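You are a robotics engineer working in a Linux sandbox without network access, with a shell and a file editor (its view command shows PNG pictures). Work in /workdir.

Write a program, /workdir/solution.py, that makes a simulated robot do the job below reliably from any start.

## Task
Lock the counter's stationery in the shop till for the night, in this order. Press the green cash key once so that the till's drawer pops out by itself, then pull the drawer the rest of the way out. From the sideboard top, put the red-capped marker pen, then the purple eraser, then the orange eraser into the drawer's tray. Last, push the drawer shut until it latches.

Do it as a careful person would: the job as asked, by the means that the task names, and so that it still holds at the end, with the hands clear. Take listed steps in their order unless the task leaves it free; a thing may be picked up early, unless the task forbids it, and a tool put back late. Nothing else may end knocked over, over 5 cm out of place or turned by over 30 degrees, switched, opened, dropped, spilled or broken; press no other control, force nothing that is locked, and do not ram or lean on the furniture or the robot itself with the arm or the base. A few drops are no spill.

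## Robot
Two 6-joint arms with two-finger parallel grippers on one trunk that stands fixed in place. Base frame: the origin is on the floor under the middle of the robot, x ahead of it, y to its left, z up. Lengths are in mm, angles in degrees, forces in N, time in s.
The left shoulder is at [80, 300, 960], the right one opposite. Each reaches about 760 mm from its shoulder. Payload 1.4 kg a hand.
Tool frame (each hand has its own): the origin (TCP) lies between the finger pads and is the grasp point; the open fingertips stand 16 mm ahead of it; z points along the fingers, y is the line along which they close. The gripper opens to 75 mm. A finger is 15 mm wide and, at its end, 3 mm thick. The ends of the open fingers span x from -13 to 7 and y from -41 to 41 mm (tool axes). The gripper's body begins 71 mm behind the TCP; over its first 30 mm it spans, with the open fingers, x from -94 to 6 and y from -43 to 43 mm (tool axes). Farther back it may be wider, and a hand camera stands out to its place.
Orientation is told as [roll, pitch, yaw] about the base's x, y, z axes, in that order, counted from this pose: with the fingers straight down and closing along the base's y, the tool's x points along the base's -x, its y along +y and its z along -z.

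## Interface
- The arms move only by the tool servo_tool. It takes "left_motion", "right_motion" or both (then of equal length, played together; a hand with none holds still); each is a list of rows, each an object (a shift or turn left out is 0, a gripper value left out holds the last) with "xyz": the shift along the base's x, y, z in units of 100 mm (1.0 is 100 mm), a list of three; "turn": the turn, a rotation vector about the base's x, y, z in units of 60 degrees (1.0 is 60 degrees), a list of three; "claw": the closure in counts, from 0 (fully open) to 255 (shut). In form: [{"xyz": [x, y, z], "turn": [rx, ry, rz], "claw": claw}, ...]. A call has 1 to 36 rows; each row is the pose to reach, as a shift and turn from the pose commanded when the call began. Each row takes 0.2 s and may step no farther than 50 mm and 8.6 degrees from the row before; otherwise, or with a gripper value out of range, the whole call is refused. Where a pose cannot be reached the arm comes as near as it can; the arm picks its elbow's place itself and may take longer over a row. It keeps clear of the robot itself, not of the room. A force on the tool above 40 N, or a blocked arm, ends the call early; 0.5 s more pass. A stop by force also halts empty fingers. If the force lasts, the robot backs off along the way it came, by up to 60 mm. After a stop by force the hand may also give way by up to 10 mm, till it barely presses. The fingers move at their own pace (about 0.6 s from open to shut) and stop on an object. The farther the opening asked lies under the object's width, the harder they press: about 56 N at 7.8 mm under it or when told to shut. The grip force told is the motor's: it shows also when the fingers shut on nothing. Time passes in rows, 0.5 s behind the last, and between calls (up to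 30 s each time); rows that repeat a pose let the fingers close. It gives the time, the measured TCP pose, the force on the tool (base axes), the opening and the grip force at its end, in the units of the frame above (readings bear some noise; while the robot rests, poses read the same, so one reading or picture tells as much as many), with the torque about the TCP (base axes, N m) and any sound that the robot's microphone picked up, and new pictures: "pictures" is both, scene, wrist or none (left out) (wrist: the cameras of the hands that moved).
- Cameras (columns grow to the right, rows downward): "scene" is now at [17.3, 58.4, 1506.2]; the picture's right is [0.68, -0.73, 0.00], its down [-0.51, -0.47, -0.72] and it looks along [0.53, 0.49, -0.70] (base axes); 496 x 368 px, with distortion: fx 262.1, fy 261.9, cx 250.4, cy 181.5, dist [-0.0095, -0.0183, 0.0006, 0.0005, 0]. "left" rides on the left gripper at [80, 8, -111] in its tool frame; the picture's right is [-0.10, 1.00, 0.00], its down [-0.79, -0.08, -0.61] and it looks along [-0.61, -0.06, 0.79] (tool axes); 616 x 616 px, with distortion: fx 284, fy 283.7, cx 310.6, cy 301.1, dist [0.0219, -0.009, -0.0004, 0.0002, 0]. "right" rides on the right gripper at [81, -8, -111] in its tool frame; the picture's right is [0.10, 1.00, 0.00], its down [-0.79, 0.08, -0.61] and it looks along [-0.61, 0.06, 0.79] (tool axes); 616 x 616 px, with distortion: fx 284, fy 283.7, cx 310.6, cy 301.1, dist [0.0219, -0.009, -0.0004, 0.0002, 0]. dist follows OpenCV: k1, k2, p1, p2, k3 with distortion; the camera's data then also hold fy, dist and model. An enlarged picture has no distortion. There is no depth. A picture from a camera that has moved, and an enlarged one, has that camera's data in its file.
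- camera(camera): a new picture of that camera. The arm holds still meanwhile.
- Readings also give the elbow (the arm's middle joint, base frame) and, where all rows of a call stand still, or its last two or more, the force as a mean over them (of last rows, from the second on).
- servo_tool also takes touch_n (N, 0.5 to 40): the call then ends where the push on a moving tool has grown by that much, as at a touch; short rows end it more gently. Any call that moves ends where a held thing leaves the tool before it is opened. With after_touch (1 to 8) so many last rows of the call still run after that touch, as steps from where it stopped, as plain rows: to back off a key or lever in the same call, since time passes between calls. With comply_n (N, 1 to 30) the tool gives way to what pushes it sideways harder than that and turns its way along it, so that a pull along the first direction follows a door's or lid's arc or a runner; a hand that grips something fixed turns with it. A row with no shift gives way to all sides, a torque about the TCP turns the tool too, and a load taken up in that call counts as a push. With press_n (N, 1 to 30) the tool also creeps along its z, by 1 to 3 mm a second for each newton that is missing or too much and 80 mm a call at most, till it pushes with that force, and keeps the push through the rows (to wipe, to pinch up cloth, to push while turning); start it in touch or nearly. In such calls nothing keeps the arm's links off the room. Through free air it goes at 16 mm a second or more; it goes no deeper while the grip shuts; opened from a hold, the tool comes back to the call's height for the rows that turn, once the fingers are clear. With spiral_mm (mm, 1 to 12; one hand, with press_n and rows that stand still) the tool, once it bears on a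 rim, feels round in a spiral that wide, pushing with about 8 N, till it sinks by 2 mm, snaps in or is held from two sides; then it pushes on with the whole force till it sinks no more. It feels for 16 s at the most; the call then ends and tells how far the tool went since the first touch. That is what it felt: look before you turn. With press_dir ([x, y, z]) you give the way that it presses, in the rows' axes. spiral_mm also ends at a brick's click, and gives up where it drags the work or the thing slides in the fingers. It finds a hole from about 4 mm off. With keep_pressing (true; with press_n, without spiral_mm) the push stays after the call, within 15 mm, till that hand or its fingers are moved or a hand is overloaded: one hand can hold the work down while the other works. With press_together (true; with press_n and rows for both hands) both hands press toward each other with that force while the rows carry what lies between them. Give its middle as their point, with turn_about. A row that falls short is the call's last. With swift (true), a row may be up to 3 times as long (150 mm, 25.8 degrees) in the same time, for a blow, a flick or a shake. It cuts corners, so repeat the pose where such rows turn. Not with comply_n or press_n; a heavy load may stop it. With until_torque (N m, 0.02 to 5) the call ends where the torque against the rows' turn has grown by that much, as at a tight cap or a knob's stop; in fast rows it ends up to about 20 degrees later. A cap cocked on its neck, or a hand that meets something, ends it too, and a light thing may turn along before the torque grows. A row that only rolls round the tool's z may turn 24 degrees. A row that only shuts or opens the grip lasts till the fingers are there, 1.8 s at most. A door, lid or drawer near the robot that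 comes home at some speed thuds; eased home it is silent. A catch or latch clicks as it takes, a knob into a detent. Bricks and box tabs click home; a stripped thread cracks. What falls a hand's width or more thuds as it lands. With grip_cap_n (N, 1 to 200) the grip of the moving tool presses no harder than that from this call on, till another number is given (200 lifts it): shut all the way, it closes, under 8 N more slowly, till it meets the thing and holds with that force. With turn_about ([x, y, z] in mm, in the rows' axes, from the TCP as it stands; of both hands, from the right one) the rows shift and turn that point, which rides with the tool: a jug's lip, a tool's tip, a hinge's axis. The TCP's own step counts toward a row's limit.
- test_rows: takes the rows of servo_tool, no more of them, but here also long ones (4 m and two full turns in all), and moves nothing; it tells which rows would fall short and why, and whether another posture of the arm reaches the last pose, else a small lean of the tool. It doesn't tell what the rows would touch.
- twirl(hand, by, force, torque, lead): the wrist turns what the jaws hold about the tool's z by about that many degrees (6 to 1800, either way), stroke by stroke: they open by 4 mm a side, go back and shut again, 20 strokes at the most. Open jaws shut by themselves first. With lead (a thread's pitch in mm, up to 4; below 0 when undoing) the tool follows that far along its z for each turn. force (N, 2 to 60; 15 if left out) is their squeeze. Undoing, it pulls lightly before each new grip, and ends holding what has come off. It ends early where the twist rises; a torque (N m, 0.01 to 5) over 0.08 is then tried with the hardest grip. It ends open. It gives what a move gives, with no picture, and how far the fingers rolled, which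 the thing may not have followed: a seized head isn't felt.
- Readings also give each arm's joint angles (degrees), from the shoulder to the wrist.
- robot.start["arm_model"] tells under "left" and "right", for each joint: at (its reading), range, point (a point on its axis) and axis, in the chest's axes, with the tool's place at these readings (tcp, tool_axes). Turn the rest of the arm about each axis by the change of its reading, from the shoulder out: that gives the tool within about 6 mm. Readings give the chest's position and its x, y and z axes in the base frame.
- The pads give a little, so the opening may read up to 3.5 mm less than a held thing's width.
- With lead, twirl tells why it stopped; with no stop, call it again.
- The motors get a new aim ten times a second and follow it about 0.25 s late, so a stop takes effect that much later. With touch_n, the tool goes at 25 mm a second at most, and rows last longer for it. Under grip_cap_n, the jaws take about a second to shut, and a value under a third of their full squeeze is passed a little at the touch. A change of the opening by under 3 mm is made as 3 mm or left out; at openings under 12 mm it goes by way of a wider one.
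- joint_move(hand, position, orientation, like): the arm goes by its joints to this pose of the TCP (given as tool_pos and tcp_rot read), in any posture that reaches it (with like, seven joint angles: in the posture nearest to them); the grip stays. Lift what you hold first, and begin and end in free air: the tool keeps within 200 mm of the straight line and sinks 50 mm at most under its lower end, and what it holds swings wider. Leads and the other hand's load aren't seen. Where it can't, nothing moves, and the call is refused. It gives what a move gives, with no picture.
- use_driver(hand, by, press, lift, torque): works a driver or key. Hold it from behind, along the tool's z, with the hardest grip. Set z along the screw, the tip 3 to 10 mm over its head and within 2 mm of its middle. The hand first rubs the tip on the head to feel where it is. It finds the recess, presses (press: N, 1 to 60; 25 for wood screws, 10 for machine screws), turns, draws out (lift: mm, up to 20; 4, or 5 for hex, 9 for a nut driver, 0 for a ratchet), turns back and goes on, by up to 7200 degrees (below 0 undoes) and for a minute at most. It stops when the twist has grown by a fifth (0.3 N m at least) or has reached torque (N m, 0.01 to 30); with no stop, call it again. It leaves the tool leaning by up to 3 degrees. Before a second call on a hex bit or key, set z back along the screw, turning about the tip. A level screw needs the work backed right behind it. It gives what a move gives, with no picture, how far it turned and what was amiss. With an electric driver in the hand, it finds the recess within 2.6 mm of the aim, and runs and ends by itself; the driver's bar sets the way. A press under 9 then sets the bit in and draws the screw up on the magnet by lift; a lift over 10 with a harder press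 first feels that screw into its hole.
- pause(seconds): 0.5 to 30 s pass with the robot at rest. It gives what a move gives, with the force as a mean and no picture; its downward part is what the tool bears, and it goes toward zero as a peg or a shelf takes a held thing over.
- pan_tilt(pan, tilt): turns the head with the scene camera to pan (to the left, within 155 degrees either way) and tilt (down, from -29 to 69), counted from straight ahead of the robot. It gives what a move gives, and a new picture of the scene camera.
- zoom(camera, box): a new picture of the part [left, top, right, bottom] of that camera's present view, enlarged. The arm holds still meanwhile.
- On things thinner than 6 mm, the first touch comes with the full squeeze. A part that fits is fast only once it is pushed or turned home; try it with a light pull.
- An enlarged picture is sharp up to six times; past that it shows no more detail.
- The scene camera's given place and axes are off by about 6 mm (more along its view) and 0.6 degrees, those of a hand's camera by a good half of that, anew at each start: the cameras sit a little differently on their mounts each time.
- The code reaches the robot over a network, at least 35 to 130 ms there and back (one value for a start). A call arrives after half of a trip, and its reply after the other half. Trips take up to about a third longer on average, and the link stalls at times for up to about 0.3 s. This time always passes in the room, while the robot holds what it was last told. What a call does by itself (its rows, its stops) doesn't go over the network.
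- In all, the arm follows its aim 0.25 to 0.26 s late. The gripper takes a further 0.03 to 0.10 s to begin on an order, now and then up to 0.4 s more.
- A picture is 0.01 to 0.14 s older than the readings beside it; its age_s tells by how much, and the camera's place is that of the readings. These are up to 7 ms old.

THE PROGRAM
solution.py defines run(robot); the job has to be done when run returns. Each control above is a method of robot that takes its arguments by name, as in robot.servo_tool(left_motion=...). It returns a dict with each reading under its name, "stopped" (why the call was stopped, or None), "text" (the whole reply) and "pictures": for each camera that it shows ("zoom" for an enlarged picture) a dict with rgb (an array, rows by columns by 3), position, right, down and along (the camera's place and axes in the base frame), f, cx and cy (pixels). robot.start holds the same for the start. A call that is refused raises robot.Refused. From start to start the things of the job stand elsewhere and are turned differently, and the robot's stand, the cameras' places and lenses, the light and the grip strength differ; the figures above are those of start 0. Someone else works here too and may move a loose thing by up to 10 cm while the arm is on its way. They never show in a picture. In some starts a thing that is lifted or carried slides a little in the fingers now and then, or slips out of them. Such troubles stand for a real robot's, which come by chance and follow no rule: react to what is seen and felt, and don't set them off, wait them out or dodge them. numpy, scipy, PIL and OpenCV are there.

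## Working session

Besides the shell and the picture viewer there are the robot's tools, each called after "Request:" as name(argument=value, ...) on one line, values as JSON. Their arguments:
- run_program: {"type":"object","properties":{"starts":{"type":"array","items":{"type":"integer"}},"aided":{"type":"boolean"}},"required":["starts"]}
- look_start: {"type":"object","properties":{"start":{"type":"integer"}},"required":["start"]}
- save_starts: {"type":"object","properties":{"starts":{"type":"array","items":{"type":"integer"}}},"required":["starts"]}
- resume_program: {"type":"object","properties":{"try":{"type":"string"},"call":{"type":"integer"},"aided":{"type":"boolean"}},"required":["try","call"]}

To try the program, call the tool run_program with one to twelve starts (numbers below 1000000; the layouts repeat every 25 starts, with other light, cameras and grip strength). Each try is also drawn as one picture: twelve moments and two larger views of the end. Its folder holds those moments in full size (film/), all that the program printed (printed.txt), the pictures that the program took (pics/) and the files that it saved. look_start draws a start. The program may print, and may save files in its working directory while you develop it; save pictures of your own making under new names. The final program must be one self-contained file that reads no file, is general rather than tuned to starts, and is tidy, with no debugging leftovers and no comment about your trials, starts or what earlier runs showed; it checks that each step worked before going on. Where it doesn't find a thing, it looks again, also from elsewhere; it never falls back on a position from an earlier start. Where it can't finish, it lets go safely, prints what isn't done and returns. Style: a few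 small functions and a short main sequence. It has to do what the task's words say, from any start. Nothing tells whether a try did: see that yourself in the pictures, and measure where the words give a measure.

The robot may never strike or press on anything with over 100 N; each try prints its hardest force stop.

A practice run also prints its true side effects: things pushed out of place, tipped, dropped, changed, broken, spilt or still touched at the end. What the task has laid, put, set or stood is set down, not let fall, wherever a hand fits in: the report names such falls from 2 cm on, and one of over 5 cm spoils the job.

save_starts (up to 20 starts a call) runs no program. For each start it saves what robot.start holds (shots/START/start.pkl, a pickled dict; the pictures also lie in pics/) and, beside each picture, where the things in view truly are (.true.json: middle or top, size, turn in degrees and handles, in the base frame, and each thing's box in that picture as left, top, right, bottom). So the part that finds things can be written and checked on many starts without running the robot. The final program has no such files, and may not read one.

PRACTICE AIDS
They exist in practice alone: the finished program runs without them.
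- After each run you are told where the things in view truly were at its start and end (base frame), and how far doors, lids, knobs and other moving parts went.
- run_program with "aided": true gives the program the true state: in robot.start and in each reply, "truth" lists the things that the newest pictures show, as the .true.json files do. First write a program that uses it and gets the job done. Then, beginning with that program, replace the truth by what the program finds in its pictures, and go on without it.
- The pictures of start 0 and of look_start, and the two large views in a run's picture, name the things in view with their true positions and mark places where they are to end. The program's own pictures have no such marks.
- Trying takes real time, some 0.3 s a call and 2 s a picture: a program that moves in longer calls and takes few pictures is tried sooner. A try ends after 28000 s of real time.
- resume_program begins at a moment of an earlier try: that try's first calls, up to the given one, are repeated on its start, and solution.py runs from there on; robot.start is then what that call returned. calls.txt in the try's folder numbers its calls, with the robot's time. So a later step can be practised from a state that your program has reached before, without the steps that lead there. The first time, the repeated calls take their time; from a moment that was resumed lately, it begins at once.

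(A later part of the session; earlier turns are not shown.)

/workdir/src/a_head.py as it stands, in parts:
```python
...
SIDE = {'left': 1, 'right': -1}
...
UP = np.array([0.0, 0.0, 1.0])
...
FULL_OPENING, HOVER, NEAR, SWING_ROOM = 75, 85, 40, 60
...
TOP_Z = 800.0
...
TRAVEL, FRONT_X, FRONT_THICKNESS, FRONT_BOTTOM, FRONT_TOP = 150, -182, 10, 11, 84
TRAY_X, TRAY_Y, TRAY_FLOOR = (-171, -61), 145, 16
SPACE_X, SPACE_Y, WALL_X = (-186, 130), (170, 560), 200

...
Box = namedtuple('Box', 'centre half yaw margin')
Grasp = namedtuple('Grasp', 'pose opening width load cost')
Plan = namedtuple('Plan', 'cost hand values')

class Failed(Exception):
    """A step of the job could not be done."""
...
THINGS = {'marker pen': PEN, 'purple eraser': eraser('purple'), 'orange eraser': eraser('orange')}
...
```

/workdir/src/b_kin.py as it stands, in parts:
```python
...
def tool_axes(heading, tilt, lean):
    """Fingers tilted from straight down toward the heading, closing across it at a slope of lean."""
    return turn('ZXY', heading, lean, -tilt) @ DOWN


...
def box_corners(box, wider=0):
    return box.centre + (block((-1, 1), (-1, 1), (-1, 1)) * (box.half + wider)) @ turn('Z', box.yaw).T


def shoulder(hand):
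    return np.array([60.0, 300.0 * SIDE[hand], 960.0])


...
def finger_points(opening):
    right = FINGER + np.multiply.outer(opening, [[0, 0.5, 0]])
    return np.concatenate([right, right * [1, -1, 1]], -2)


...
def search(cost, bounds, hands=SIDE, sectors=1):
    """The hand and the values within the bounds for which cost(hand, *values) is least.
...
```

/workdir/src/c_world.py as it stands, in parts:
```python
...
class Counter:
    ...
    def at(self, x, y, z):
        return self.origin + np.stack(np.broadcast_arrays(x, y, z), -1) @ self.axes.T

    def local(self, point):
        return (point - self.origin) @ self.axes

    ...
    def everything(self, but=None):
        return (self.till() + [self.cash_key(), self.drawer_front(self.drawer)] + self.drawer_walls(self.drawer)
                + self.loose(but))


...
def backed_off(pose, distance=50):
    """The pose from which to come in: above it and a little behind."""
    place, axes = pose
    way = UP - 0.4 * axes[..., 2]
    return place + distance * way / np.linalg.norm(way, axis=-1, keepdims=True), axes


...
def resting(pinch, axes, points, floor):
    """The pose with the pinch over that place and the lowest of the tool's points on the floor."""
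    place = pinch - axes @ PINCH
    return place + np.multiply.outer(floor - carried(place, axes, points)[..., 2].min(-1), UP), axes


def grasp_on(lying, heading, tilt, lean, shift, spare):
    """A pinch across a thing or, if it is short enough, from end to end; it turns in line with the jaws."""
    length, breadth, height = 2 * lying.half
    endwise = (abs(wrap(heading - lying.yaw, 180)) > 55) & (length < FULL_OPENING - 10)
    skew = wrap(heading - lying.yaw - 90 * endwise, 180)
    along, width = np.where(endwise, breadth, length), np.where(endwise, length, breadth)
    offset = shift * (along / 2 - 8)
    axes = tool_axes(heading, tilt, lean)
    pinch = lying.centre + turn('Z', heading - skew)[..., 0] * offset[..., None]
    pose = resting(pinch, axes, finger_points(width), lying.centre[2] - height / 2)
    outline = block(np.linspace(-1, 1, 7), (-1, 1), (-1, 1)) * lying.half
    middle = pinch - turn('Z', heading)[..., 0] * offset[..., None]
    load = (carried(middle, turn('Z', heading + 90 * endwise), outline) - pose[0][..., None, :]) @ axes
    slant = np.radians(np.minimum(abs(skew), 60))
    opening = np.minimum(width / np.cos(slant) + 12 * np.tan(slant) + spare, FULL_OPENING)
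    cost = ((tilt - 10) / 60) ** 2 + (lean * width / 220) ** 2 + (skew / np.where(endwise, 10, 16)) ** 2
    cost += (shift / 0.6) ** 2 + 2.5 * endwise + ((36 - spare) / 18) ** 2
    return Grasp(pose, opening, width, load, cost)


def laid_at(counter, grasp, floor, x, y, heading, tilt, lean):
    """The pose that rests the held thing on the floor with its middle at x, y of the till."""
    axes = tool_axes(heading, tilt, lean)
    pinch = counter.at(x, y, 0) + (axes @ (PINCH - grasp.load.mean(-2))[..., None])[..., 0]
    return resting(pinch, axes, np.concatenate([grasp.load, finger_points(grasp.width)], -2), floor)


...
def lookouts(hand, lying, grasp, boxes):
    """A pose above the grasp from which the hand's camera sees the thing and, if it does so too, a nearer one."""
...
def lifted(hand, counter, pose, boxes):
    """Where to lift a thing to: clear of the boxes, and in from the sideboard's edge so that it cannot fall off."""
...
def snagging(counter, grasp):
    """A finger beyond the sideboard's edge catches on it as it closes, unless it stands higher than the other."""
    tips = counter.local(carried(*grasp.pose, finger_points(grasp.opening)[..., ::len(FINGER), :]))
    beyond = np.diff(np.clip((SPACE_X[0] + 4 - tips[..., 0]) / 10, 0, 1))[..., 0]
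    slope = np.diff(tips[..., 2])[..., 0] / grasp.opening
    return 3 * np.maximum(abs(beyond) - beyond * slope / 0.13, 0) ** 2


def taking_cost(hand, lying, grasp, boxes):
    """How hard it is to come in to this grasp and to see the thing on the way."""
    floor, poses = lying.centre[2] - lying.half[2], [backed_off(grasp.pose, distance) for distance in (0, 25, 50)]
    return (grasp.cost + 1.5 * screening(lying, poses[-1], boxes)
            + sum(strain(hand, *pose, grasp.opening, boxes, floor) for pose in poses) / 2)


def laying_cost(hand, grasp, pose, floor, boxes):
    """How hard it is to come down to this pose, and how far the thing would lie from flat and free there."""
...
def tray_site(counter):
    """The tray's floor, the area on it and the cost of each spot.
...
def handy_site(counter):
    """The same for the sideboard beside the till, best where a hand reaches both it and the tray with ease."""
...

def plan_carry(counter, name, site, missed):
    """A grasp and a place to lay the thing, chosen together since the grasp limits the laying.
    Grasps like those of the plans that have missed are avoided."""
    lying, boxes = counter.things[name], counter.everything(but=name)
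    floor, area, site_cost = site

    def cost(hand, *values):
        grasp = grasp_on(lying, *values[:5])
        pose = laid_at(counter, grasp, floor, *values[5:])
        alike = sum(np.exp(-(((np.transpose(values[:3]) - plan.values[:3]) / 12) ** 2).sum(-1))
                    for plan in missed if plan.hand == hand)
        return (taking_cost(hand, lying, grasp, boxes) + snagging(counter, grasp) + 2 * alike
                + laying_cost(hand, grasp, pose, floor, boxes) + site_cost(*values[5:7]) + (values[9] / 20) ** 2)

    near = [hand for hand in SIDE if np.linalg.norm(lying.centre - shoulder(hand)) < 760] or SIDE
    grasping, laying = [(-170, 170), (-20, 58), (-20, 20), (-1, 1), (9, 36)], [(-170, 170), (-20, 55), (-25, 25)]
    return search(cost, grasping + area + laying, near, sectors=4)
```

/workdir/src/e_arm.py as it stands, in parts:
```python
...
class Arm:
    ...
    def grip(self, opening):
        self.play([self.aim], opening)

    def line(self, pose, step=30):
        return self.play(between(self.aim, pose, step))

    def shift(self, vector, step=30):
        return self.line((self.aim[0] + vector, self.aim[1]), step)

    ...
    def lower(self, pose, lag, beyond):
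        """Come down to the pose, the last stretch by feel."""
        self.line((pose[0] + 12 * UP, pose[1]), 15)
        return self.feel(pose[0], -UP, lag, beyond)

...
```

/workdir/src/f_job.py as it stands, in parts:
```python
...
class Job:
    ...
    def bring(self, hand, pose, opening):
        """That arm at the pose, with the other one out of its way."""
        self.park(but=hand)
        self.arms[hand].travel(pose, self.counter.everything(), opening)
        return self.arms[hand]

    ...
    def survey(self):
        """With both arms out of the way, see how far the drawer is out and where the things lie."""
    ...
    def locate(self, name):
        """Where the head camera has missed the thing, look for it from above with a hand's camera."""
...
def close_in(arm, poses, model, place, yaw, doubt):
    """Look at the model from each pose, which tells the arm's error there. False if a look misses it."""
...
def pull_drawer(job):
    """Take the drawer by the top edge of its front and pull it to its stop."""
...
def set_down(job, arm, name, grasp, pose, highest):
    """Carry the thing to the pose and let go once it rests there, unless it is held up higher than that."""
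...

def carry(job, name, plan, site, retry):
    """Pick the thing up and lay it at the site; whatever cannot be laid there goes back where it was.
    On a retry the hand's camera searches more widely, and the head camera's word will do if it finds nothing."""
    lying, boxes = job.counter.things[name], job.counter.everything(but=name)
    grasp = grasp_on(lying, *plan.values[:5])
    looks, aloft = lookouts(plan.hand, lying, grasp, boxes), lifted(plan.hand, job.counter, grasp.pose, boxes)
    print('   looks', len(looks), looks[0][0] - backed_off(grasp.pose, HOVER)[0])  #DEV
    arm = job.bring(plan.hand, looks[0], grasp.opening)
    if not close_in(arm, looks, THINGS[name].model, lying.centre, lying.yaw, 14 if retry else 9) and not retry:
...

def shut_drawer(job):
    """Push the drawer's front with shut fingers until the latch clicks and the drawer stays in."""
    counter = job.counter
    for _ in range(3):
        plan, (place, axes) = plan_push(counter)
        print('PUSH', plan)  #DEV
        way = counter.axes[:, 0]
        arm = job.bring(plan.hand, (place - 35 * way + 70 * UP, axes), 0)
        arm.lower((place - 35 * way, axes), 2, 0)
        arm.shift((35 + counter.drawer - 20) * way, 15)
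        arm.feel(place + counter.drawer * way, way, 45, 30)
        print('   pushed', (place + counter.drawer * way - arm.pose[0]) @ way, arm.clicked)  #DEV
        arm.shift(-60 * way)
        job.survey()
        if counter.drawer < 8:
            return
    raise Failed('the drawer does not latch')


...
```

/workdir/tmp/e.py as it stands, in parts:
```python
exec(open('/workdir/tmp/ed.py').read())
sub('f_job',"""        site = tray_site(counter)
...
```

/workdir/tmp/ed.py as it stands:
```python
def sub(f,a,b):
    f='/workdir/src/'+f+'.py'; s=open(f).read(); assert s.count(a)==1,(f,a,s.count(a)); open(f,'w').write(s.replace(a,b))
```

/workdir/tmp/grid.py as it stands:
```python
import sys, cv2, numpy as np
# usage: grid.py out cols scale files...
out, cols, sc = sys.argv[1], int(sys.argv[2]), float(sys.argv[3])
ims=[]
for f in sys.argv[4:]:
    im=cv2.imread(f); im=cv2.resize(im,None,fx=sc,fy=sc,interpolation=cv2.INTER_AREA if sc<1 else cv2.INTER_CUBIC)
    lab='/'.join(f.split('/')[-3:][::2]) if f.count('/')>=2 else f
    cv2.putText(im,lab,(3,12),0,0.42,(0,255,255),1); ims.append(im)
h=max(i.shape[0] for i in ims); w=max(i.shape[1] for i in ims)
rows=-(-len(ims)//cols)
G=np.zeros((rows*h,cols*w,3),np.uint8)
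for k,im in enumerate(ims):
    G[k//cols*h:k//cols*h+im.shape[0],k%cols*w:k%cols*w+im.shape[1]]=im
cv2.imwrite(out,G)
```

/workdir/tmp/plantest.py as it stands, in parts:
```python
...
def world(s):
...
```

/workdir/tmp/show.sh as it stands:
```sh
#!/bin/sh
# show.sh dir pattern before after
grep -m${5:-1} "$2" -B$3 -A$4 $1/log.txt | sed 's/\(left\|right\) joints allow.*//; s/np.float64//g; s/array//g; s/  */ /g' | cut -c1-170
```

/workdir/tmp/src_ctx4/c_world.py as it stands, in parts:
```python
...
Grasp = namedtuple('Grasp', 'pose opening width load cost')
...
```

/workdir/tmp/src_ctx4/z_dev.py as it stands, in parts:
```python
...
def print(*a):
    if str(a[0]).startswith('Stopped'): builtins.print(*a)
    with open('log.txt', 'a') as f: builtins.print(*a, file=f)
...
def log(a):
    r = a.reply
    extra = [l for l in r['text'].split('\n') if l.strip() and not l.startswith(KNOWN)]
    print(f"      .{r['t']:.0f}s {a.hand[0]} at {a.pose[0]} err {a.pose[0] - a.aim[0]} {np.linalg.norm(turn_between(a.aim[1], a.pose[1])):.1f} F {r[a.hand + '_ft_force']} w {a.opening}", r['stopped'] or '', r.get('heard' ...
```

```bash
cd /workdir; python3 tmp/summ.py runs/023_start703 | cut -c1-200; tmp/show.sh runs/023_start703 "CARRY orange" 4 50 1; P=runs/023_start703/pics; ls $P | grep png | tail -8 | tr '\n' ' '; python3 tmp/grid.py tmp/g.png 3 0.8 $(ls $P/*.png | tail -6)
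```

```text
023_start703 D-2 310s key c1.2 e(-3,1,18)s1.0 pr-1T D101 PULL w16 D149
 mar l c1.6 h27>-53 t36>36 e(-6,8,16)s0.9 t-7 w15 L-4 D144 d(2,9)z25 s0.6
 pur l c2.0 h-48>-44 t33>33 e(-7,20,1)s0.6 t-0 w21 L9 D144 d(9,4)z22 s0.9
 ora l c12.1 h-49>45 t19>18 det11.7 e(3,16,12)s0.9 t-1 w0 D144 d(321,127)z6 s0.9
 ora l c19.4 h-49>45 t22>20 det18.8 e(12,19,13)s0.6 t11 w0 D144 d(348,120)z6 s0.8
 ora l c39.4 h72>45 t27>27 det39.2 NONE40 D144 d(354,121)z6 s0.8
 ora l c41.0 h71>45 t27>27 det50.1
Stopped: the orange eraser cannot be reached safely. Not done: fill tray, shut drawer.
SURVEY drawer 144.0
 seen marker pen [-277.7 -21.3 25. ] 127 0.59 base [525.3 111.9 825. ]
 seen purple eraser [-234. -79.5 22. ] -42 0.93 base [597.4 101.5 822. ]
 seen orange eraser [ 33.1 217.2 6. ] 157 0.88 base [576.7 500.2 806. ]
CARRY orange eraser Plan(cost=(12.080804027919031), hand='left', values=([ -48.8, 19.2, 15.9, -0.9, 35.8, -257. , 80.3, 44.9, 17.6, 1.6]))
 detour Plan(cost=(11.677401573599019), hand='left', values=([-48.8, 19.2, 15.9, -0.9, 36. , -67. , 282.1, -16.5, 19.2, 1.3]))
 looks 1 [ 0. -40. 40.]
 travel (0, 10) 0.0
 .210s l at [ 427.6 598.6 1031.7] err [-3.4 0.7 3. ] 0.6 F [1.0, 0.2, 1.0] w 66.7 
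 .212s l at [541.3 471.4 946.6] err [-1.8 0.4 2. ] 0.4 F [-3.4, -1.1, -1.9] w 66.7 
 .212s l at [536. 491.7 949.6] err [-0.5 0.8 4. ] 0.8 F [-5.8, -2.8, -2.3] w 66.7 
 close_in 40 (([ 3.3, 16.5, 12.3]), (-0.2), (0.9))
 .214s l at [545.3 527.9 921.4] err [-1.1 0.4 4.5] 0.8 F [-7.8, -4.7, -2.9] w 66.7 
 .215s l at [556.2 529.4 853. ] err [-0.4 3.8 8.5] 0.9 F [4.7, 2.0, 2.7] w 66.7 
 .216s l at [557.1 525.7 848.4] err [0.3 2.4 7.9] 0.8 F [0.3, 1.2, 1.9] w 66.7 
 .217s l at [557.4 526. 844.9] err [0.9 2.7 8.4] 0.8 F [-0.1, 0.4, 0.6] w 66.7 
 .218s l at [556.8 525.6 840.2] err [0.8 2.6 7.7] 0.7 F [-4.1, -1.1, 1.5] w 66.7 
 .218s l at [556.5 525.5 835.8] err [0.6 2.4 7.3] 0.7 F [3.7, 2.1, 1.8] w 66.7 
 .219s l at [556.7 525.8 832.9] err [0.8 2.7 8.4] 0.8 F [-0.6, 0.5, 0.9] w 66.7 
 .220s l at [557. 526.2 832.4] err [ 1.2 3.2 11.9] 0.9 F [5.9, 3.3, 4.6] w 66.7 
 .221s l at [557.2 526.1 831.9] err [ 1.4 3.1 15.4] 0.9 F [2.3, 1.7, 5.5] w 66.7 
 .222s l at [565.3 529. 834.6] err [ 9.5 6. 18.1] 3.1 F [2.1, 2.5, 4.2] w 0.0 
 touched -0.620795206081425 [8.7 3.4 2.1] width 0.0
 .223s l at [566.6 529.1 832.9] err [10.8 6.1 16.4] 3.4 F [3.3, 1.4, 3.1] w 65.9 
 .225s l at [547.9 524.8 871.7] err [ -2.7 -1.9 -10.4] 0.9 F [-6.3, -4.3, -2.0] w 66.2 
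 .226s l at [544.3 526.7 911.7] err [ -1.5 -0.9 -10.2] 0.9 F [-3.8, -2.0, -2.0] w 66.2 
 travel (6, 0) 0.0
 .231s l at [ -43.4 662.5 1025. ] err [ 0.6 2.5 -4.3] 0.3 F [-1.3, 6.6, 3.1] w 66.2 
 .232s l at [-146.2 564.6 1041.1] err [-1.4 2.5 -2.4] 0.3 F [-3.9, 6.1, 3.6] w 66.2 
SURVEY drawer 144.0
 seen marker pen [-277.7 -21.2 25. ] 127 0.59 base [525.2 111.9 825. ]
 seen purple eraser [-234.1 -79.5 22. ] -43 0.93 base [597.3 101.5 822. ]
 seen orange eraser [ 63.8 207.7 6. ] 125 0.88 base [605.2 515.2 806. ]
CARRY orange eraser Plan(cost=(19.393632016769743), hand='left', values=([ -48.6, 22.4, 20. , -1. , 35.5, -255.4, 81.1, 44.8, 19.8, 1.9]))
 detour Plan(cost=(18.756497929238737), hand='left', values=([-48.6, 22.4, 20. , -1. , 35.9, -91.7, 280.1, 26.9, 22.4, 2.5]))
 looks 1 [ 0. -20. 40.]
 travel (0, 6) 0.04
 .254s l at [ 417.8 661.6 1011.9] err [-2.2 -0.4 4. ] 0.4 F [3.1, 4.0, 2.9] w 59.1 
 .256s l at [573.8 517.3 948.9] err [-1.1 0.6 4. ] 0.5 F [-2.5, -1.8, 0.2] w 59.1 
 .257s l at [578.5 533.1 958.2] err [ 0.2 -0.2 1. ] 0.5 F [-12.0, -6.1, -4.1] w 59.1 
 close_in 40 (([12.1, 19.3, 12.7]), (-0.8), (0.61))
 .258s l at [586.6 555.7 921.5] err [-0.4 -0.3 3.8] 0.6 F [-10.8, -6.2, -2.1] w 59.1 
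 .260s l at [599.3 557.8 854.3] err [0.1 3.7 8.7] 1.0 F [0.0, 0.8, 2.0] w 59.1 
 .260s l at [598.6 555. 845.8] err [-0.6 3.1 4.2] 0.5 F [7.0, 4.6, 2.7] w 59.1 
 .261s l at [600.4 555.1 845.4] err [0.8 3.7 7.8] 0.9 F [11.5, 6.9, 3.2] w 59.1 
 .262s l at [600.6 555. 844.3] err [ 1. 3.6 10.7] 1.0 F [8.9, 4.6, 5.3] w 59.1 
 .263s l at [601.3 555.3 844.6] err [ 1.7 3.9 15. ] 1.3 F [8.2, 5.6, 5.0] w 59.1 
 .264s l at [604.3 556.6 845. ] err [ 4.7 5.2 19.4] 2.3 F [9.3, 5.5, 5.6] w 59.1 
 .264s l at [606.6 557.5 845. ] err [ 7. 6.1 23.4] 2.8 F [3.1, 2.5, 5.8] w 59.1 
 .265s l at [607.1 557.8 844.7] err [ 7.5 6.4 27.1] 3.0 F [7.0, 4.1, 8.6] w 59.1 
 .266s l at [605. 555.6 836.8] err [ 5.4 4.2 19.2] 2.3 F [-2.6, -1.4, 3.6] w 0.0 
 touched 11.13327861624441 [5.8 1.5 3.2] width 0.0
 .268s l at [605.4 557.5 834.8] err [ 5.8 6.1 17.2] 2.5 F [0.6, 0.6, 4.1] w 59.1 
 .269s l at [590.4 554. 872.1] err [ -1.7 -1.2 -10.9] 1.2 F [-4.8, -3.8, -2.7] w 59.1 
 .270s l at [583.7 554.7 919.7] err [-2.2 -1.2 -2.7] 0.5 F [-6.5, -4.9, -3.3] w 59.1 
168_zoom.png 173_left.png 190_zoom.png 191_zoom.png 196_left.png 198_left.png 202_zoom.png 203_zoom.png 
```

View /workdir/tmp/g.png

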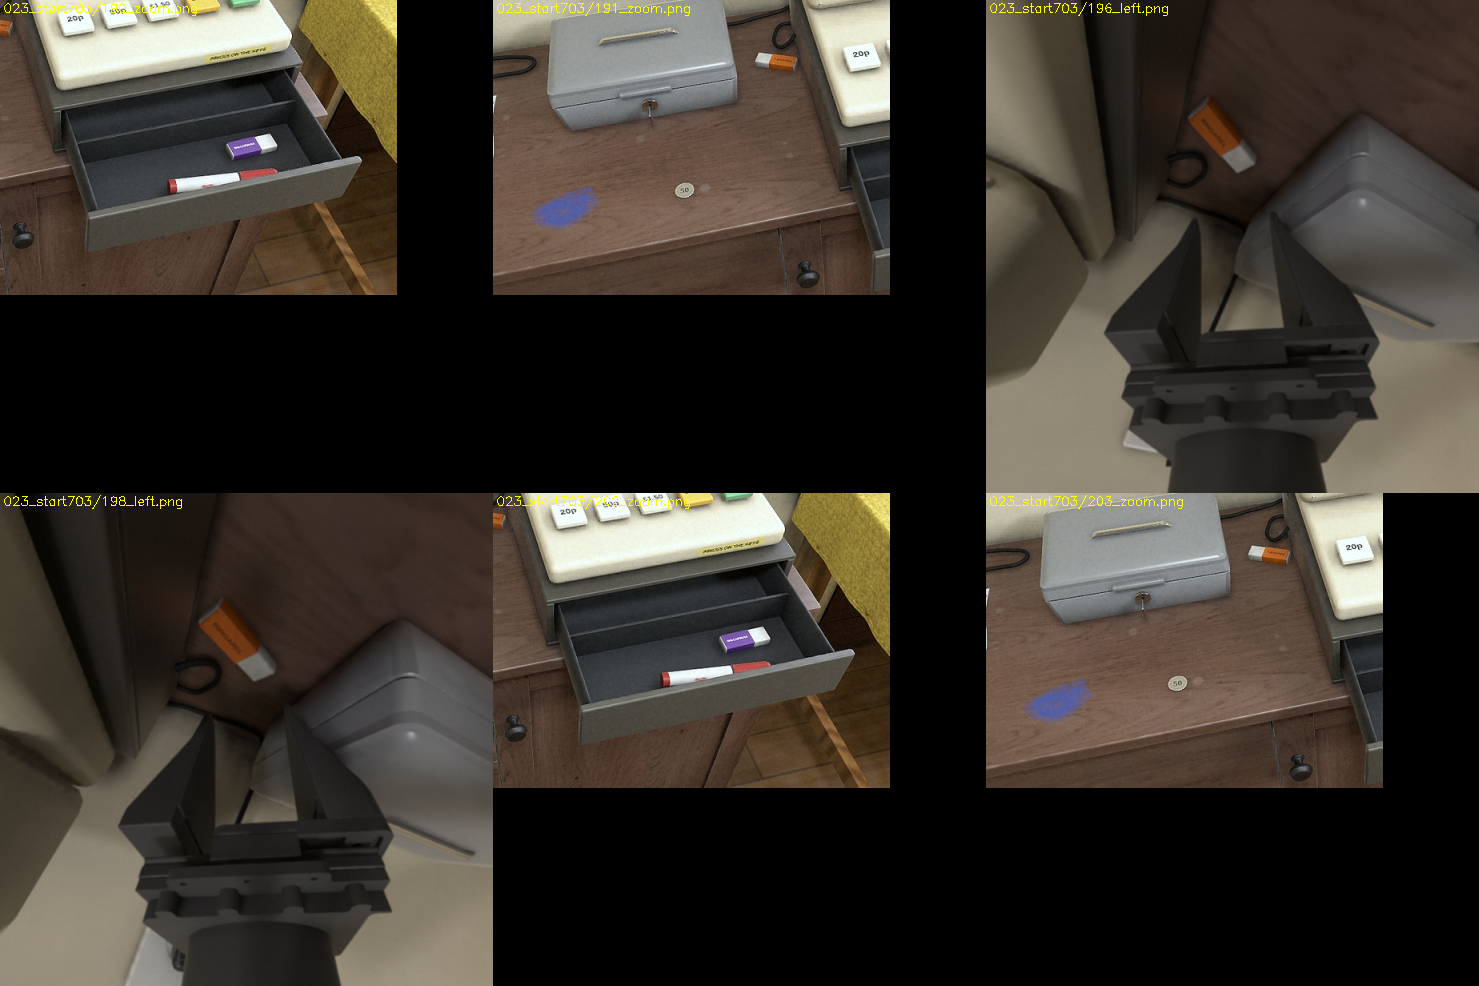

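```bash
cd /workdir && cat > tmp/grasps.py <<'E'
import glob,re,numpy as np,sys
rows=[]
for r in sorted(glob.glob('runs/01[2-9]_*')+glob.glob('runs/0[2-9]*')):
    try: L=open(r+'/log.txt').read().split('\n')
    except: continue
    last={}; cur=None
    for l in L:
        m=re.match(r'   seen (\w+ \w+) \[(.*?)\] (\S+)',l)
        if m:
            last[m[1]]=(np.array(m[2].split(),float),float(m[3]))
            if cur and cur['name']==m[1] and 'w' in cur:
                cur['moved']=np.linalg.norm(last[m[1]][0][:2]-cur['p'][:2]); rows.append(cur); cur=None
        m=re.match(r'(CARRY (\w+ \w+)|  detour) Plan\(cost=np.float64\((.*?)\), hand=.(\w+)., values=array\(\[(.*?)\]',l)
        if m:
            v=np.array(m[5].split(','),float); c=float(m[3])
            if m[2]: cur=dict(run=r[5:8]+'_'+r.split('start')[1],name=m[2],c=c,v=v,p=last[m[2]][0],yaw=last[m[2]][1])
            elif c+2<cur['c']: cur.update(c=c,v=v)
        m=re.match(r'   touched (\S+) .* width (\S+)',l)
        if m and cur: cur['t']=float(m[1]); cur['w']=float(m[2])
wrap=lambda a,p:(a+p/2)%p-p/2
out=[]
for g in rows:
    v=g['v']; end=abs(wrap(v[0]-g['yaw'],180))>55 and 'eraser' in g['name']; sk=wrap(v[0]-g['yaw']-90*end,180)
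    W=62 if end else (22 if 'eraser' in g['name'] else 18)
    ok=W-12<g['w']<W+4
    out.append((ok,g,sk,end))
print(len(out),'fails',sum(not o[0] for o in out))
for ok,g,sk,end in out:
    if not ok or (g['c']>7.5 and len(sys.argv)>1):
        v=g['v']; print('ok  ' if ok else 'MISS',g['run'],g['name'][:3],f"c{g['c']:.0f} at {g['p'][0]:.0f},{g['p'][1]:.0f} {'END' if end else ''} skew {sk:.0f} shift {v[3]:.1f} tilt {v[1]:.0f} lean {v[2]:.0f} spare {v[4]:.0f} t{g['t']:.0f} w{g['w']:.0f}", '' if ok else f"moved {g['moved']:.0f}")
E
python3 tmp/grasps.py all
```

```text
298 fails 38
ok   012_307 ora c8 at -50,194  skew -19 shift 0.1 tilt 41 lean -14 spare 11 t2 w22 
ok   012_308 pur c9 at -150,359  skew -2 shift -0.1 tilt -19 lean 11 spare 36 t7 w21 
ok   012_308 ora c10 at 7,210  skew -14 shift 0.2 tilt 51 lean -12 spare 9 t7 w21 
MISS 012_325 pur c4 at -12,216  skew 7 shift 0.0 tilt 4 lean -9 spare 34 t11 w0 moved 7
MISS 012_325 pur c3 at -7,211  skew 11 shift 0.1 tilt 2 lean -10 spare 34 t15 w0 moved 5
ok   013_314 ora c10 at -30,280  skew 16 shift -0.5 tilt 53 lean 16 spare 35 t-17 w21 
MISS 013_315 ora c7 at 6,219  skew -18 shift 0.5 tilt 5 lean -12 spare 36 t15 w0 moved 0
MISS 014_318 ora c4 at -64,258 END skew -1 shift -0.0 tilt 36 lean -0 spare 36 t14 w0 moved 60
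ok   014_345 ora c8 at 62,223  skew 20 shift 0.4 tilt 28 lean -1 spare 9 t2 w21 
ok   014_349 ora c16 at 79,227  skew 23 shift -0.0 tilt 27 lean 4 spare 9 t3 w21 
MISS 015_372 pur c2 at -179,292  skew -0 shift 0.0 tilt 38 lean 1 spare 36 t-1 w35 moved 10
ok   016_333 ora c9 at 6,210  skew -23 shift 0.1 tilt 50 lean -7 spare 9 t4 w21 
ok   016_339 ora c14 at -31,286  skew 18 shift -0.4 tilt 53 lean 17 spare 36 t-17 w21 
ok   016_348 ora c8 at -27,279 END skew 3 shift -0.1 tilt 46 lean 2 spare 36 t-2 w62 
MISS 016_353 pur c1 at -119,508  skew -7 shift -0.0 tilt 20 lean 1 spare 36 t10 w0 moved 0
MISS 016_353 pur c2 at -120,508  skew -7 shift -0.0 tilt 20 lean 1 spare 36 t9 w0 moved 1
MISS 016_353 pur c2 at -120,509  skew 6 shift -0.1 tilt 10 lean 1 spare 36 t10 w0 moved 1
MISS 016_353 pur c2 at -119,509  skew -1 shift -0.0 tilt 45 lean 2 spare 36 t6 w0 moved 15
MISS 016_353 pur c1 at -123,523  skew 0 shift -0.0 tilt 28 lean 0 spare 36 t12 w0 moved 14
MISS 016_353 pur c2 at -120,509  skew 15 shift -0.0 tilt 26 lean 1 spare 36 t11 w0 moved 1
MISS 016_353 pur c3 at -118,508  skew -2 shift -0.0 tilt 5 lean 2 spare 36 t8 w0 moved 1
MISS 016_353 pur c3 at -119,509  skew 3 shift -0.1 tilt -5 lean -2 spare 36 t11 w0 moved 0
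MISS 016_353 pur c3 at -119,509  skew -14 shift -0.0 tilt 39 lean -1 spare 36 t6 w0 moved 1
MISS 016_353 pur c3 at -119,510  skew 14 shift -0.0 tilt 44 lean -2 spare 36 t10 w0 moved 1
MISS 016_353 pur c3 at -119,509 END skew 0 shift -0.0 tilt 34 lean -0 spare 36 t16 w18 moved 0
MISS 016_353 pur c3 at -119,509  skew -14 shift 0.1 tilt 37 lean 4 spare 36 t11 w0 moved 1
MISS 016_353 pur c4 at -119,510  skew 2 shift -0.1 tilt -9 lean -3 spare 36 t6 w0 moved 13
MISS 016_353 pur c2 at -123,522  skew -7 shift -0.0 tilt 18 lean 1 spare 36 t8 w0 moved 14
MISS 016_353 pur c3 at -119,509  skew 14 shift -0.1 tilt 12 lean 1 spare 36 t11 w0 moved 1
MISS 016_353 pur c4 at -120,509  skew -3 shift -0.0 tilt 29 lean 11 spare 36 t10 w0 moved 2
MISS 016_353 pur c3 at -118,510 END skew 0 shift 0.0 tilt 11 lean -0 spare 36 t10 w0 moved 1
MISS 016_353 pur c4 at -120,510  skew -1 shift -0.0 tilt 24 lean -12 spare 36 t10 w0 moved 1
MISS 016_353 pur c4 at -119,509  skew -10 shift -0.0 tilt 2 lean 4 spare 36 t10 w0 moved 0
MISS 016_353 pur c1 at -119,510  skew -1 shift -0.0 tilt -20 lean 1 spare 36 t10 w0 moved 1
MISS 016_353 pur c4 at -120,508  skew -13 shift 0.0 tilt 24 lean -8 spare 36 t12 w0 moved 1
MISS 018_353 ora c11 at 31,222  skew -12 shift -0.1 tilt 32 lean 12 spare 34 t16 w0 moved 1
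ok   018_353 ora c10 at 31,221  skew -25 shift -0.9 tilt 19 lean 13 spare 36 t2 w21 
ok   018_9 pur c8 at -36,306  skew 12 shift 0.0 tilt 49 lean 14 spare 34 t8 w21 
MISS 019_603 ora c10 at 34,220  skew -12 shift -0.2 tilt 32 lean 12 spare 36 t18 w61 moved 95
MISS 019_608 pur c3 at -172,265 END skew 0 shift -0.0 tilt 27 lean 0 spare 36 t8 w0 moved 23
MISS 019_608 ora c10 at 5,209  skew -15 shift 0.2 tilt 51 lean -17 spare 9 t5 w0 moved 3
ok   019_608 ora c11 at 7,206  skew -25 shift 0.1 tilt 52 lean -8 spare 9 t-9 w21 
ok   019_614 ora c12 at -28,285  skew 26 shift -0.6 tilt 53 lean 12 spare 36 t-0 w21 
MISS 021_608 pur c3 at -172,264 END skew 0 shift -0.0 tilt 26 lean 0 spare 36 t8 w0 moved 57
ok   021_608 ora c10 at 5,209  skew -18 shift -0.1 tilt 51 lean -14 spare 9 t3 w22 
MISS 021_615 ora c5 at 4,217  skew -20 shift 0.6 tilt 5 lean -12 spare 36 t13 w0 moved 94
ok   021_620 ora c10 at 62,219  skew 22 shift 0.5 tilt 34 lean -3 spare 9 t4 w21 
ok   021_624 ora c15 at 77,227  skew 25 shift 0.0 tilt 26 lean 4 spare 9 t-2 w21 
ok   022_705 ora c11 at -47,281  skew -2 shift -0.7 tilt 51 lean -4 spare 35 t-3 w21 
ok   022_705 ora c11 at -44,276  skew -12 shift -0.5 tilt 52 lean 5 spare 36 t1 w21 
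MISS 022_707 ora c10 at -50,192  skew -17 shift 0.0 tilt 34 lean -19 spare 9 t4 w0 moved 68
ok   022_707 ora c8 at 17,206  skew -13 shift -0.3 tilt 47 lean -9 spare 13 t5 w21 
ok   022_708 ora c12 at 9,210  skew -15 shift 0.1 tilt 51 lean -17 spare 9 t6 w22 
ok   022_709 pur c9 at -31,310  skew 14 shift -0.1 tilt 51 lean 15 spare 35 t7 w21 
MISS 022_716 ora c2 at -70,220  skew 2 shift -0.1 tilt 42 lean 4 spare 36 t-6 w0 moved 63
MISS 023_703 ora c12 at 33,217  skew -26 shift -0.9 tilt 19 lean 16 spare 36 t-1 w0 moved 32
MISS 023_703 ora c19 at 64,208  skew 6 shift -1.0 tilt 22 lean 20 spare 36 t11 w0 moved 29
ok   023_714 ora c10 at -29,284  skew 18 shift -0.5 tilt 53 lean 17 spare 36 t-7 w21 
MISS 023_715 ora c5 at 2,219  skew -18 shift 0.5 tilt 5 lean -12 spare 36 t21 w64 moved 0
ok   023_715 ora c9 at 2,219  skew 10 shift -0.8 tilt 19 lean 11 spare 32 t6 w22 
MISS 023_718 pur c4 at -61,340 END skew 2 shift 0.0 tilt 40 lean 0 spare 36 t2 w0 moved 51
ok   023_720 ora c9 at 62,220  skew 22 shift 0.4 tilt 32 lean -2 spare 9 t0 w21 
```

```bash
cd /workdir && cp -r src tmp/src_ctx6 && cat > tmp/e1.py <<'E'
exec(open('/workdir/tmp/ed.py').read())
sub('a_head',"Plan = namedtuple('Plan', 'cost hand values')","Plan = namedtuple('Plan', 'cost hand values floor', defaults=[None])")
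sub('a_head',"SPACE_X, SPACE_Y, WALL_X = (-186, 130), (170, 560), 200","SPACE_X, SPACE_Y, WALL_X, HANDY_X = (-186, 130), (170, 560), 200, -85")
sub('c_world',"""    cost = ((tilt - 10) / 60) ** 2 + (lean * width / 220) ** 2 + (skew / np.where(endwise, 10, 16)) ** 2
    cost += (shift / 0.6) ** 2 + 2.5 * endwise + ((36 - spare) / 18) ** 2
    return Grasp(pose, opening, width, load, cost)
""","""    on_corner = np.maximum(abs(offset) + width / 2 * np.tan(slant) + 11 - along / 2, 0)
    cost = ((tilt - 10) / 60) ** 2 + (lean * width / 220) ** 2 + (skew / np.where(endwise, 10, 16)) ** 2
    cost += (shift / 0.6) ** 2 + (on_corner / 2) ** 2 + 2.5 * endwise + ((36 - spare) / 18) ** 2
    return Grasp(pose, opening, width, load, cost)


def rake_on(counter, lying, heading, tilt, lean):
    \"\"\"Fingers a little apart on the sideboard behind a thing, and the shift that draws it out to the front.\"\"\"
    axes, outline, (x, y, _) = tool_axes(heading, tilt, lean), box_corners(lying), counter.local(lying.centre)
    behind = counter.local(outline)[:, 0].max() + 12
    pose = resting(counter.at(behind, y, 0), axes, finger_points(14), TOP_Z)
    cost = (2 + (wrap(lying.yaw - counter.yaw - 90, 180) / 22) ** 2 + (max(HANDY_X + 60 - x, 0) / 5) ** 2
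            + ((heading - counter.yaw) / 20) ** 2 + ((tilt - 20) / 30) ** 2 + (lean / 15) ** 2)
    load = (outline - pose[0][..., None, :]) @ axes + axes[..., None, :, :] .sum(-2) * 0
    return Grasp(pose, 14, 0, load, cost), (HANDY_X - behind + 20) * counter.axes[:, 0]
""".replace(" + axes[..., None, :, :] .sum(-2) * 0",""))
s=open('/workdir/src/c_world.py').read()
a=s.index("def plan_carry(")
s=s[:a]+'''def repeating(hand, values, missed):
    """How much this grasp is like those of the plans that have missed."""
    return 2 * sum(np.exp(-(((np.transpose(values[:3]) - plan.values[:3]) / 12) ** 2).sum(-1))
                   for plan in missed if plan.hand == hand)


def plan_carry(counter, name, site, missed):
    """A grasp and a place to lay the thing, chosen together since the grasp limits the laying."""
    lying, boxes = counter.things[name], counter.everything(but=name)
    floor, area, site_cost = site

    def cost(hand, *values):
        grasp = grasp_on(lying, *values[:5])
        pose = laid_at(counter, grasp, floor, *values[5:])
        return (taking_cost(hand, lying, grasp, boxes) + snagging(counter, grasp) + repeating(hand, values, missed)
                + laying_cost(hand, grasp, pose, floor, boxes) + site_cost(*values[5:7]) + (values[9] / 20) ** 2)

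    near = [hand for hand in SIDE if np.linalg.norm(lying.centre - shoulder(hand)) < 760] or SIDE
    grasping, laying = [(-170, 170), (-20, 58), (-20, 20), (-1, 1), (9, 36)], [(-170, 170), (-20, 55), (-25, 25)]
    return search(cost, grasping + area + laying, near, sectors=4)._replace(floor=floor)


def plan_rake(counter, name, missed):
    """A way to draw the thing out of a place that is too narrow for a grasp."""
    lying, boxes = counter.things[name], counter.everything(but=name)

    def cost(hand, *values):
        rake, way = rake_on(counter, lying, *values)
        return (taking_cost(hand, lying, rake, boxes) + repeating(hand, values, missed)
                + sum(laying_cost(hand, rake, (rake.pose[0] + share * way, rake.pose[1]), TOP_Z, boxes)
                      for share in (0.5, 1)) / 2)

    return search(cost, [(counter.yaw - 30, counter.yaw + 30), (0, 55), (-15, 15)])


'''
open('/workdir/src/c_world.py','w').write(s)

s=open('/workdir/src/f_job.py').read()
a=s.index("def carry("); b=s.index("def shut_drawer(")
s=s[:a]+'''def reach_for(job, name, hand, grasp, retry):
    """Bring the fingers down at the thing and give the pose there; None if it is gone or they are held up.
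    On a retry the hand's camera searches more widely, and the head camera's word will do if it finds nothing."""
    lying = job.counter.things[name]
    looks = lookouts(hand, lying, grasp, job.counter.everything(but=name))
    print('   looks', len(looks), looks[0][0] - backed_off(grasp.pose, HOVER)[0])  #DEV
    arm = job.bring(hand, looks[0], grasp.opening)
    if not close_in(arm, looks, THINGS[name].model, lying.centre, lying.yaw, 14 if retry else 9) and not retry:
        return None
    pose = (grasp.pose[0] + arm.error, grasp.pose[1])
    arm.line(backed_off(pose, NEAR if len(looks) > 1 else HOVER))
    if arm.lower(pose, 3, 20) < 18:
        return pose
    print('   touched', (arm.pose[0] - pose[0])[2], arm.pose[0] - pose[0], 'width', -1)  #DEV
    arm.line(backed_off(pose), 15)
    return None


def rake(job, name, plan, retry):
    """Draw the thing toward the front with the fingertips."""
    arm, (fingers, way) = job.arms[plan.hand], rake_on(job.counter, job.counter.things[name], *plan.values)
    if reach_for(job, name, plan.hand, fingers, retry):
        print('   raking', arm.pose[0] - fingers.pose[0] - arm.error, way)  #DEV
        arm.line((arm.pose[0] + way - 3 * UP, arm.aim[1]), 8)
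        arm.shift(40 * UP, 15)


def carry(job, name, plan, retry):
    """Pick the thing up and lay it as planned; whatever cannot be laid there goes back where it was."""
    counter, arm = job.counter, job.arms[plan.hand]
    grasp = grasp_on(counter.things[name], *plan.values[:5])
    aloft = lifted(plan.hand, counter, grasp.pose, counter.everything(but=name))
    if not (taken := reach_for(job, name, plan.hand, grasp, retry)):
        return
    short = (arm.pose[0] - taken[0])[2]  #DEV
    arm.grip(0)
    print('   touched', short, arm.pose[0] - taken[0], 'width', arm.opening)  #DEV
    if not grasp.width - 12 < arm.opening < grasp.width + 4:
        arm.grip(grasp.opening)
        arm.line(backed_off(taken), 15)
        return
    try:
        arm.line((taken[0] + 12 * UP, taken[1]), 15)
        arm.line((aloft + arm.error, taken[1]), 15)
        if arm.holding:
            place, axes = laid_at(counter, grasp, plan.floor, *plan.values[5:])
            set_down(job, arm, name, grasp, (place + arm.error / 2, axes), 30)
    finally:
        if arm.holding:
            set_down(job, arm, name, grasp, taken, np.inf)


def fill_tray(job):
    """Put the things in the tray in their order; one that lies awkwardly is first moved to a handier place."""
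    counter, tried, detours = job.counter, [], dict.fromkeys(THINGS, 0)
    for _ in range(24):
        name = next((name for name in THINGS if name not in counter.stowed), None)
        if name is None:
            return
        if name not in counter.things:
            job.locate(name)
            continue
        if counter.drawer < TRAVEL - 20:
            pull_drawer(job)
            continue
        centre = counter.things[name].centre
        missed = [plan for place, plan in tried if np.linalg.norm(place - centre) < 15]
        plan = plan_carry(counter, name, tray_site(counter), missed)
        print('CARRY', name, plan)  #DEV
        if plan.cost > 4:
            detour = min(plan_carry(counter, name, handy_site(counter), missed), plan_rake(counter, name, missed))
            print('  detour', detour)  #DEV
            if detour.cost + 2 + 2 * detours[name] < plan.cost:
                plan, detours[name] = detour, detours[name] + 1
        if plan.cost > 40:
            raise Failed(f'the {name} cannot be reached safely')
        (carry if plan.floor else rake)(job, name, plan, retry=bool(missed))
        tried.append((centre, plan))
        job.survey()
    raise Failed(f'the {name} does not end up in the tray')


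'''+s[b:]
open('/workdir/src/f_job.py','w').write(s)
E
python3 tmp/e1.py && ./build.sh && cat > tmp/raketest.py <<'E'
import sys; sys.argv=sys.argv[:1]+sys.argv[1:]
src=open('/workdir/tmp/plantest.py').read().split("if __name__")[0]; exec(src)
cases=[(3,None),(15,None),(20,None),(24,None),(0,None),(1,None),(3,(64,208,80)),(3,(95,203,64)),(8,None),(7,None),(2,None),(5,None),(7,(40,215,90)),(18,(50,215,80))]
for s,over in cases[int(sys.argv[1])::2]:
    c=world(s); c.drawer=150
    for T,xy in (('marker pen',(-280,0)),('purple eraser',(-240,-70))):
        c.stowed.add(T); c.things[T]=Box(c.at(*xy,TRAY_FLOOR+THINGS[T].size[2]/2),np.array(THINGS[T].size)/2,c.yaw+90,10)
    T='orange eraser'
    if over: c.things[T]=c.things[T]._replace(centre=c.at(*over[:2],6),yaw=c.yaw+over[2])
    t0=time.time(); r=plan_rake(c,T,[]); t1=time.time()-t0
    p=plan_carry(c,T,tray_site(c),[])
    g,way=rake_on(c,c.things[T],*r.values); v=p.values.copy(); v[3]*=10
    print(s,c.local(c.things[T].centre),round(wrap(c.things[T].yaw-c.yaw,180)),f'carry {p.cost:.1f}',v[:5],f'rake {r.hand[0]} {r.cost:.1f} own {g.cost:.1f} take {taking_cost(r.hand,c.things[T],g,c.everything(T))-g.cost:.1f}',r.values-[c.yaw,0,0],f'{t1:.1f}s',flush=True)
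E
(python3 tmp/raketest.py 0 & python3 tmp/raketest.py 1; wait)
```

```text
15 [  5. 216.   6.] 72 carry 6.1 [ 97.   5. -10.   6.  36.] rake l 4.2 own 3.0 take 0.7 [-6. 33. -5.] 0.9s
3 [ 31. 217.   6.] -67 carry 11.0 [-34.  32.  12.  -3.  35.] rake l 6.5 own 3.8 take 1.9 [ 0. 44. -3.] 0.9s
24 [ 78. 225.   6.] -29 carry 19.4 [43. 26.  3.  1.  9.] rake l 14.1 own 10.4 take 2.7 [12. 37. -2.] 0.9s
20 [ 64. 218.   6.] -24 carry 15.3 [42. 45.  3. -4.  9.] rake l 14.2 own 11.5 take 1.7 [10. 32. -5.] 0.9s
1 [  4. 218.   6.] -31 carry 4.4 [18. 47. -1. -4. 24.] rake l 10.8 own 9.6 take 1.1 [-4. 36. -4.] 0.9s
3 [ 95. 203.   6.] 64 carry 66.3 [-34.  31.  20.  -6.  15.] rake l 9.7 own 4.4 take 2.2 [-3. 43. -9.] 1.0s
7 [-50. 192.   6.] 4 carry 9.5 [-14.  35. -19.   2.   9.] rake l 45.7 own 44.4 take 0.4 [-14.  44. -15.] 0.9s
5 [-46. 280.   6.] 3 carry 3.6 [ 0. 51. -3. -4. 36.] rake l 94.0 own 38.7 take 48.5 [-21.  55.  15.] 0.9s
18 [ 50. 215.   6.] 80 carry 84.1 [-10.  58.  -7.  -7.   9.] rake l 111.6 own 4.8 take 98.9 [ 10.  55. -15.] 0.9sTraceback (most recent call last):
  File "/workdir/tmp/raketest.py", line 10, in <module>
    t0=time.time(); r=plan_rake(c,T,[]); t1=time.time()-t0
                      ~~~~~~~~~^^^^^^^^
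  File "<string>", line 492, in plan_rake
KeyError: 'orange eraser'
```

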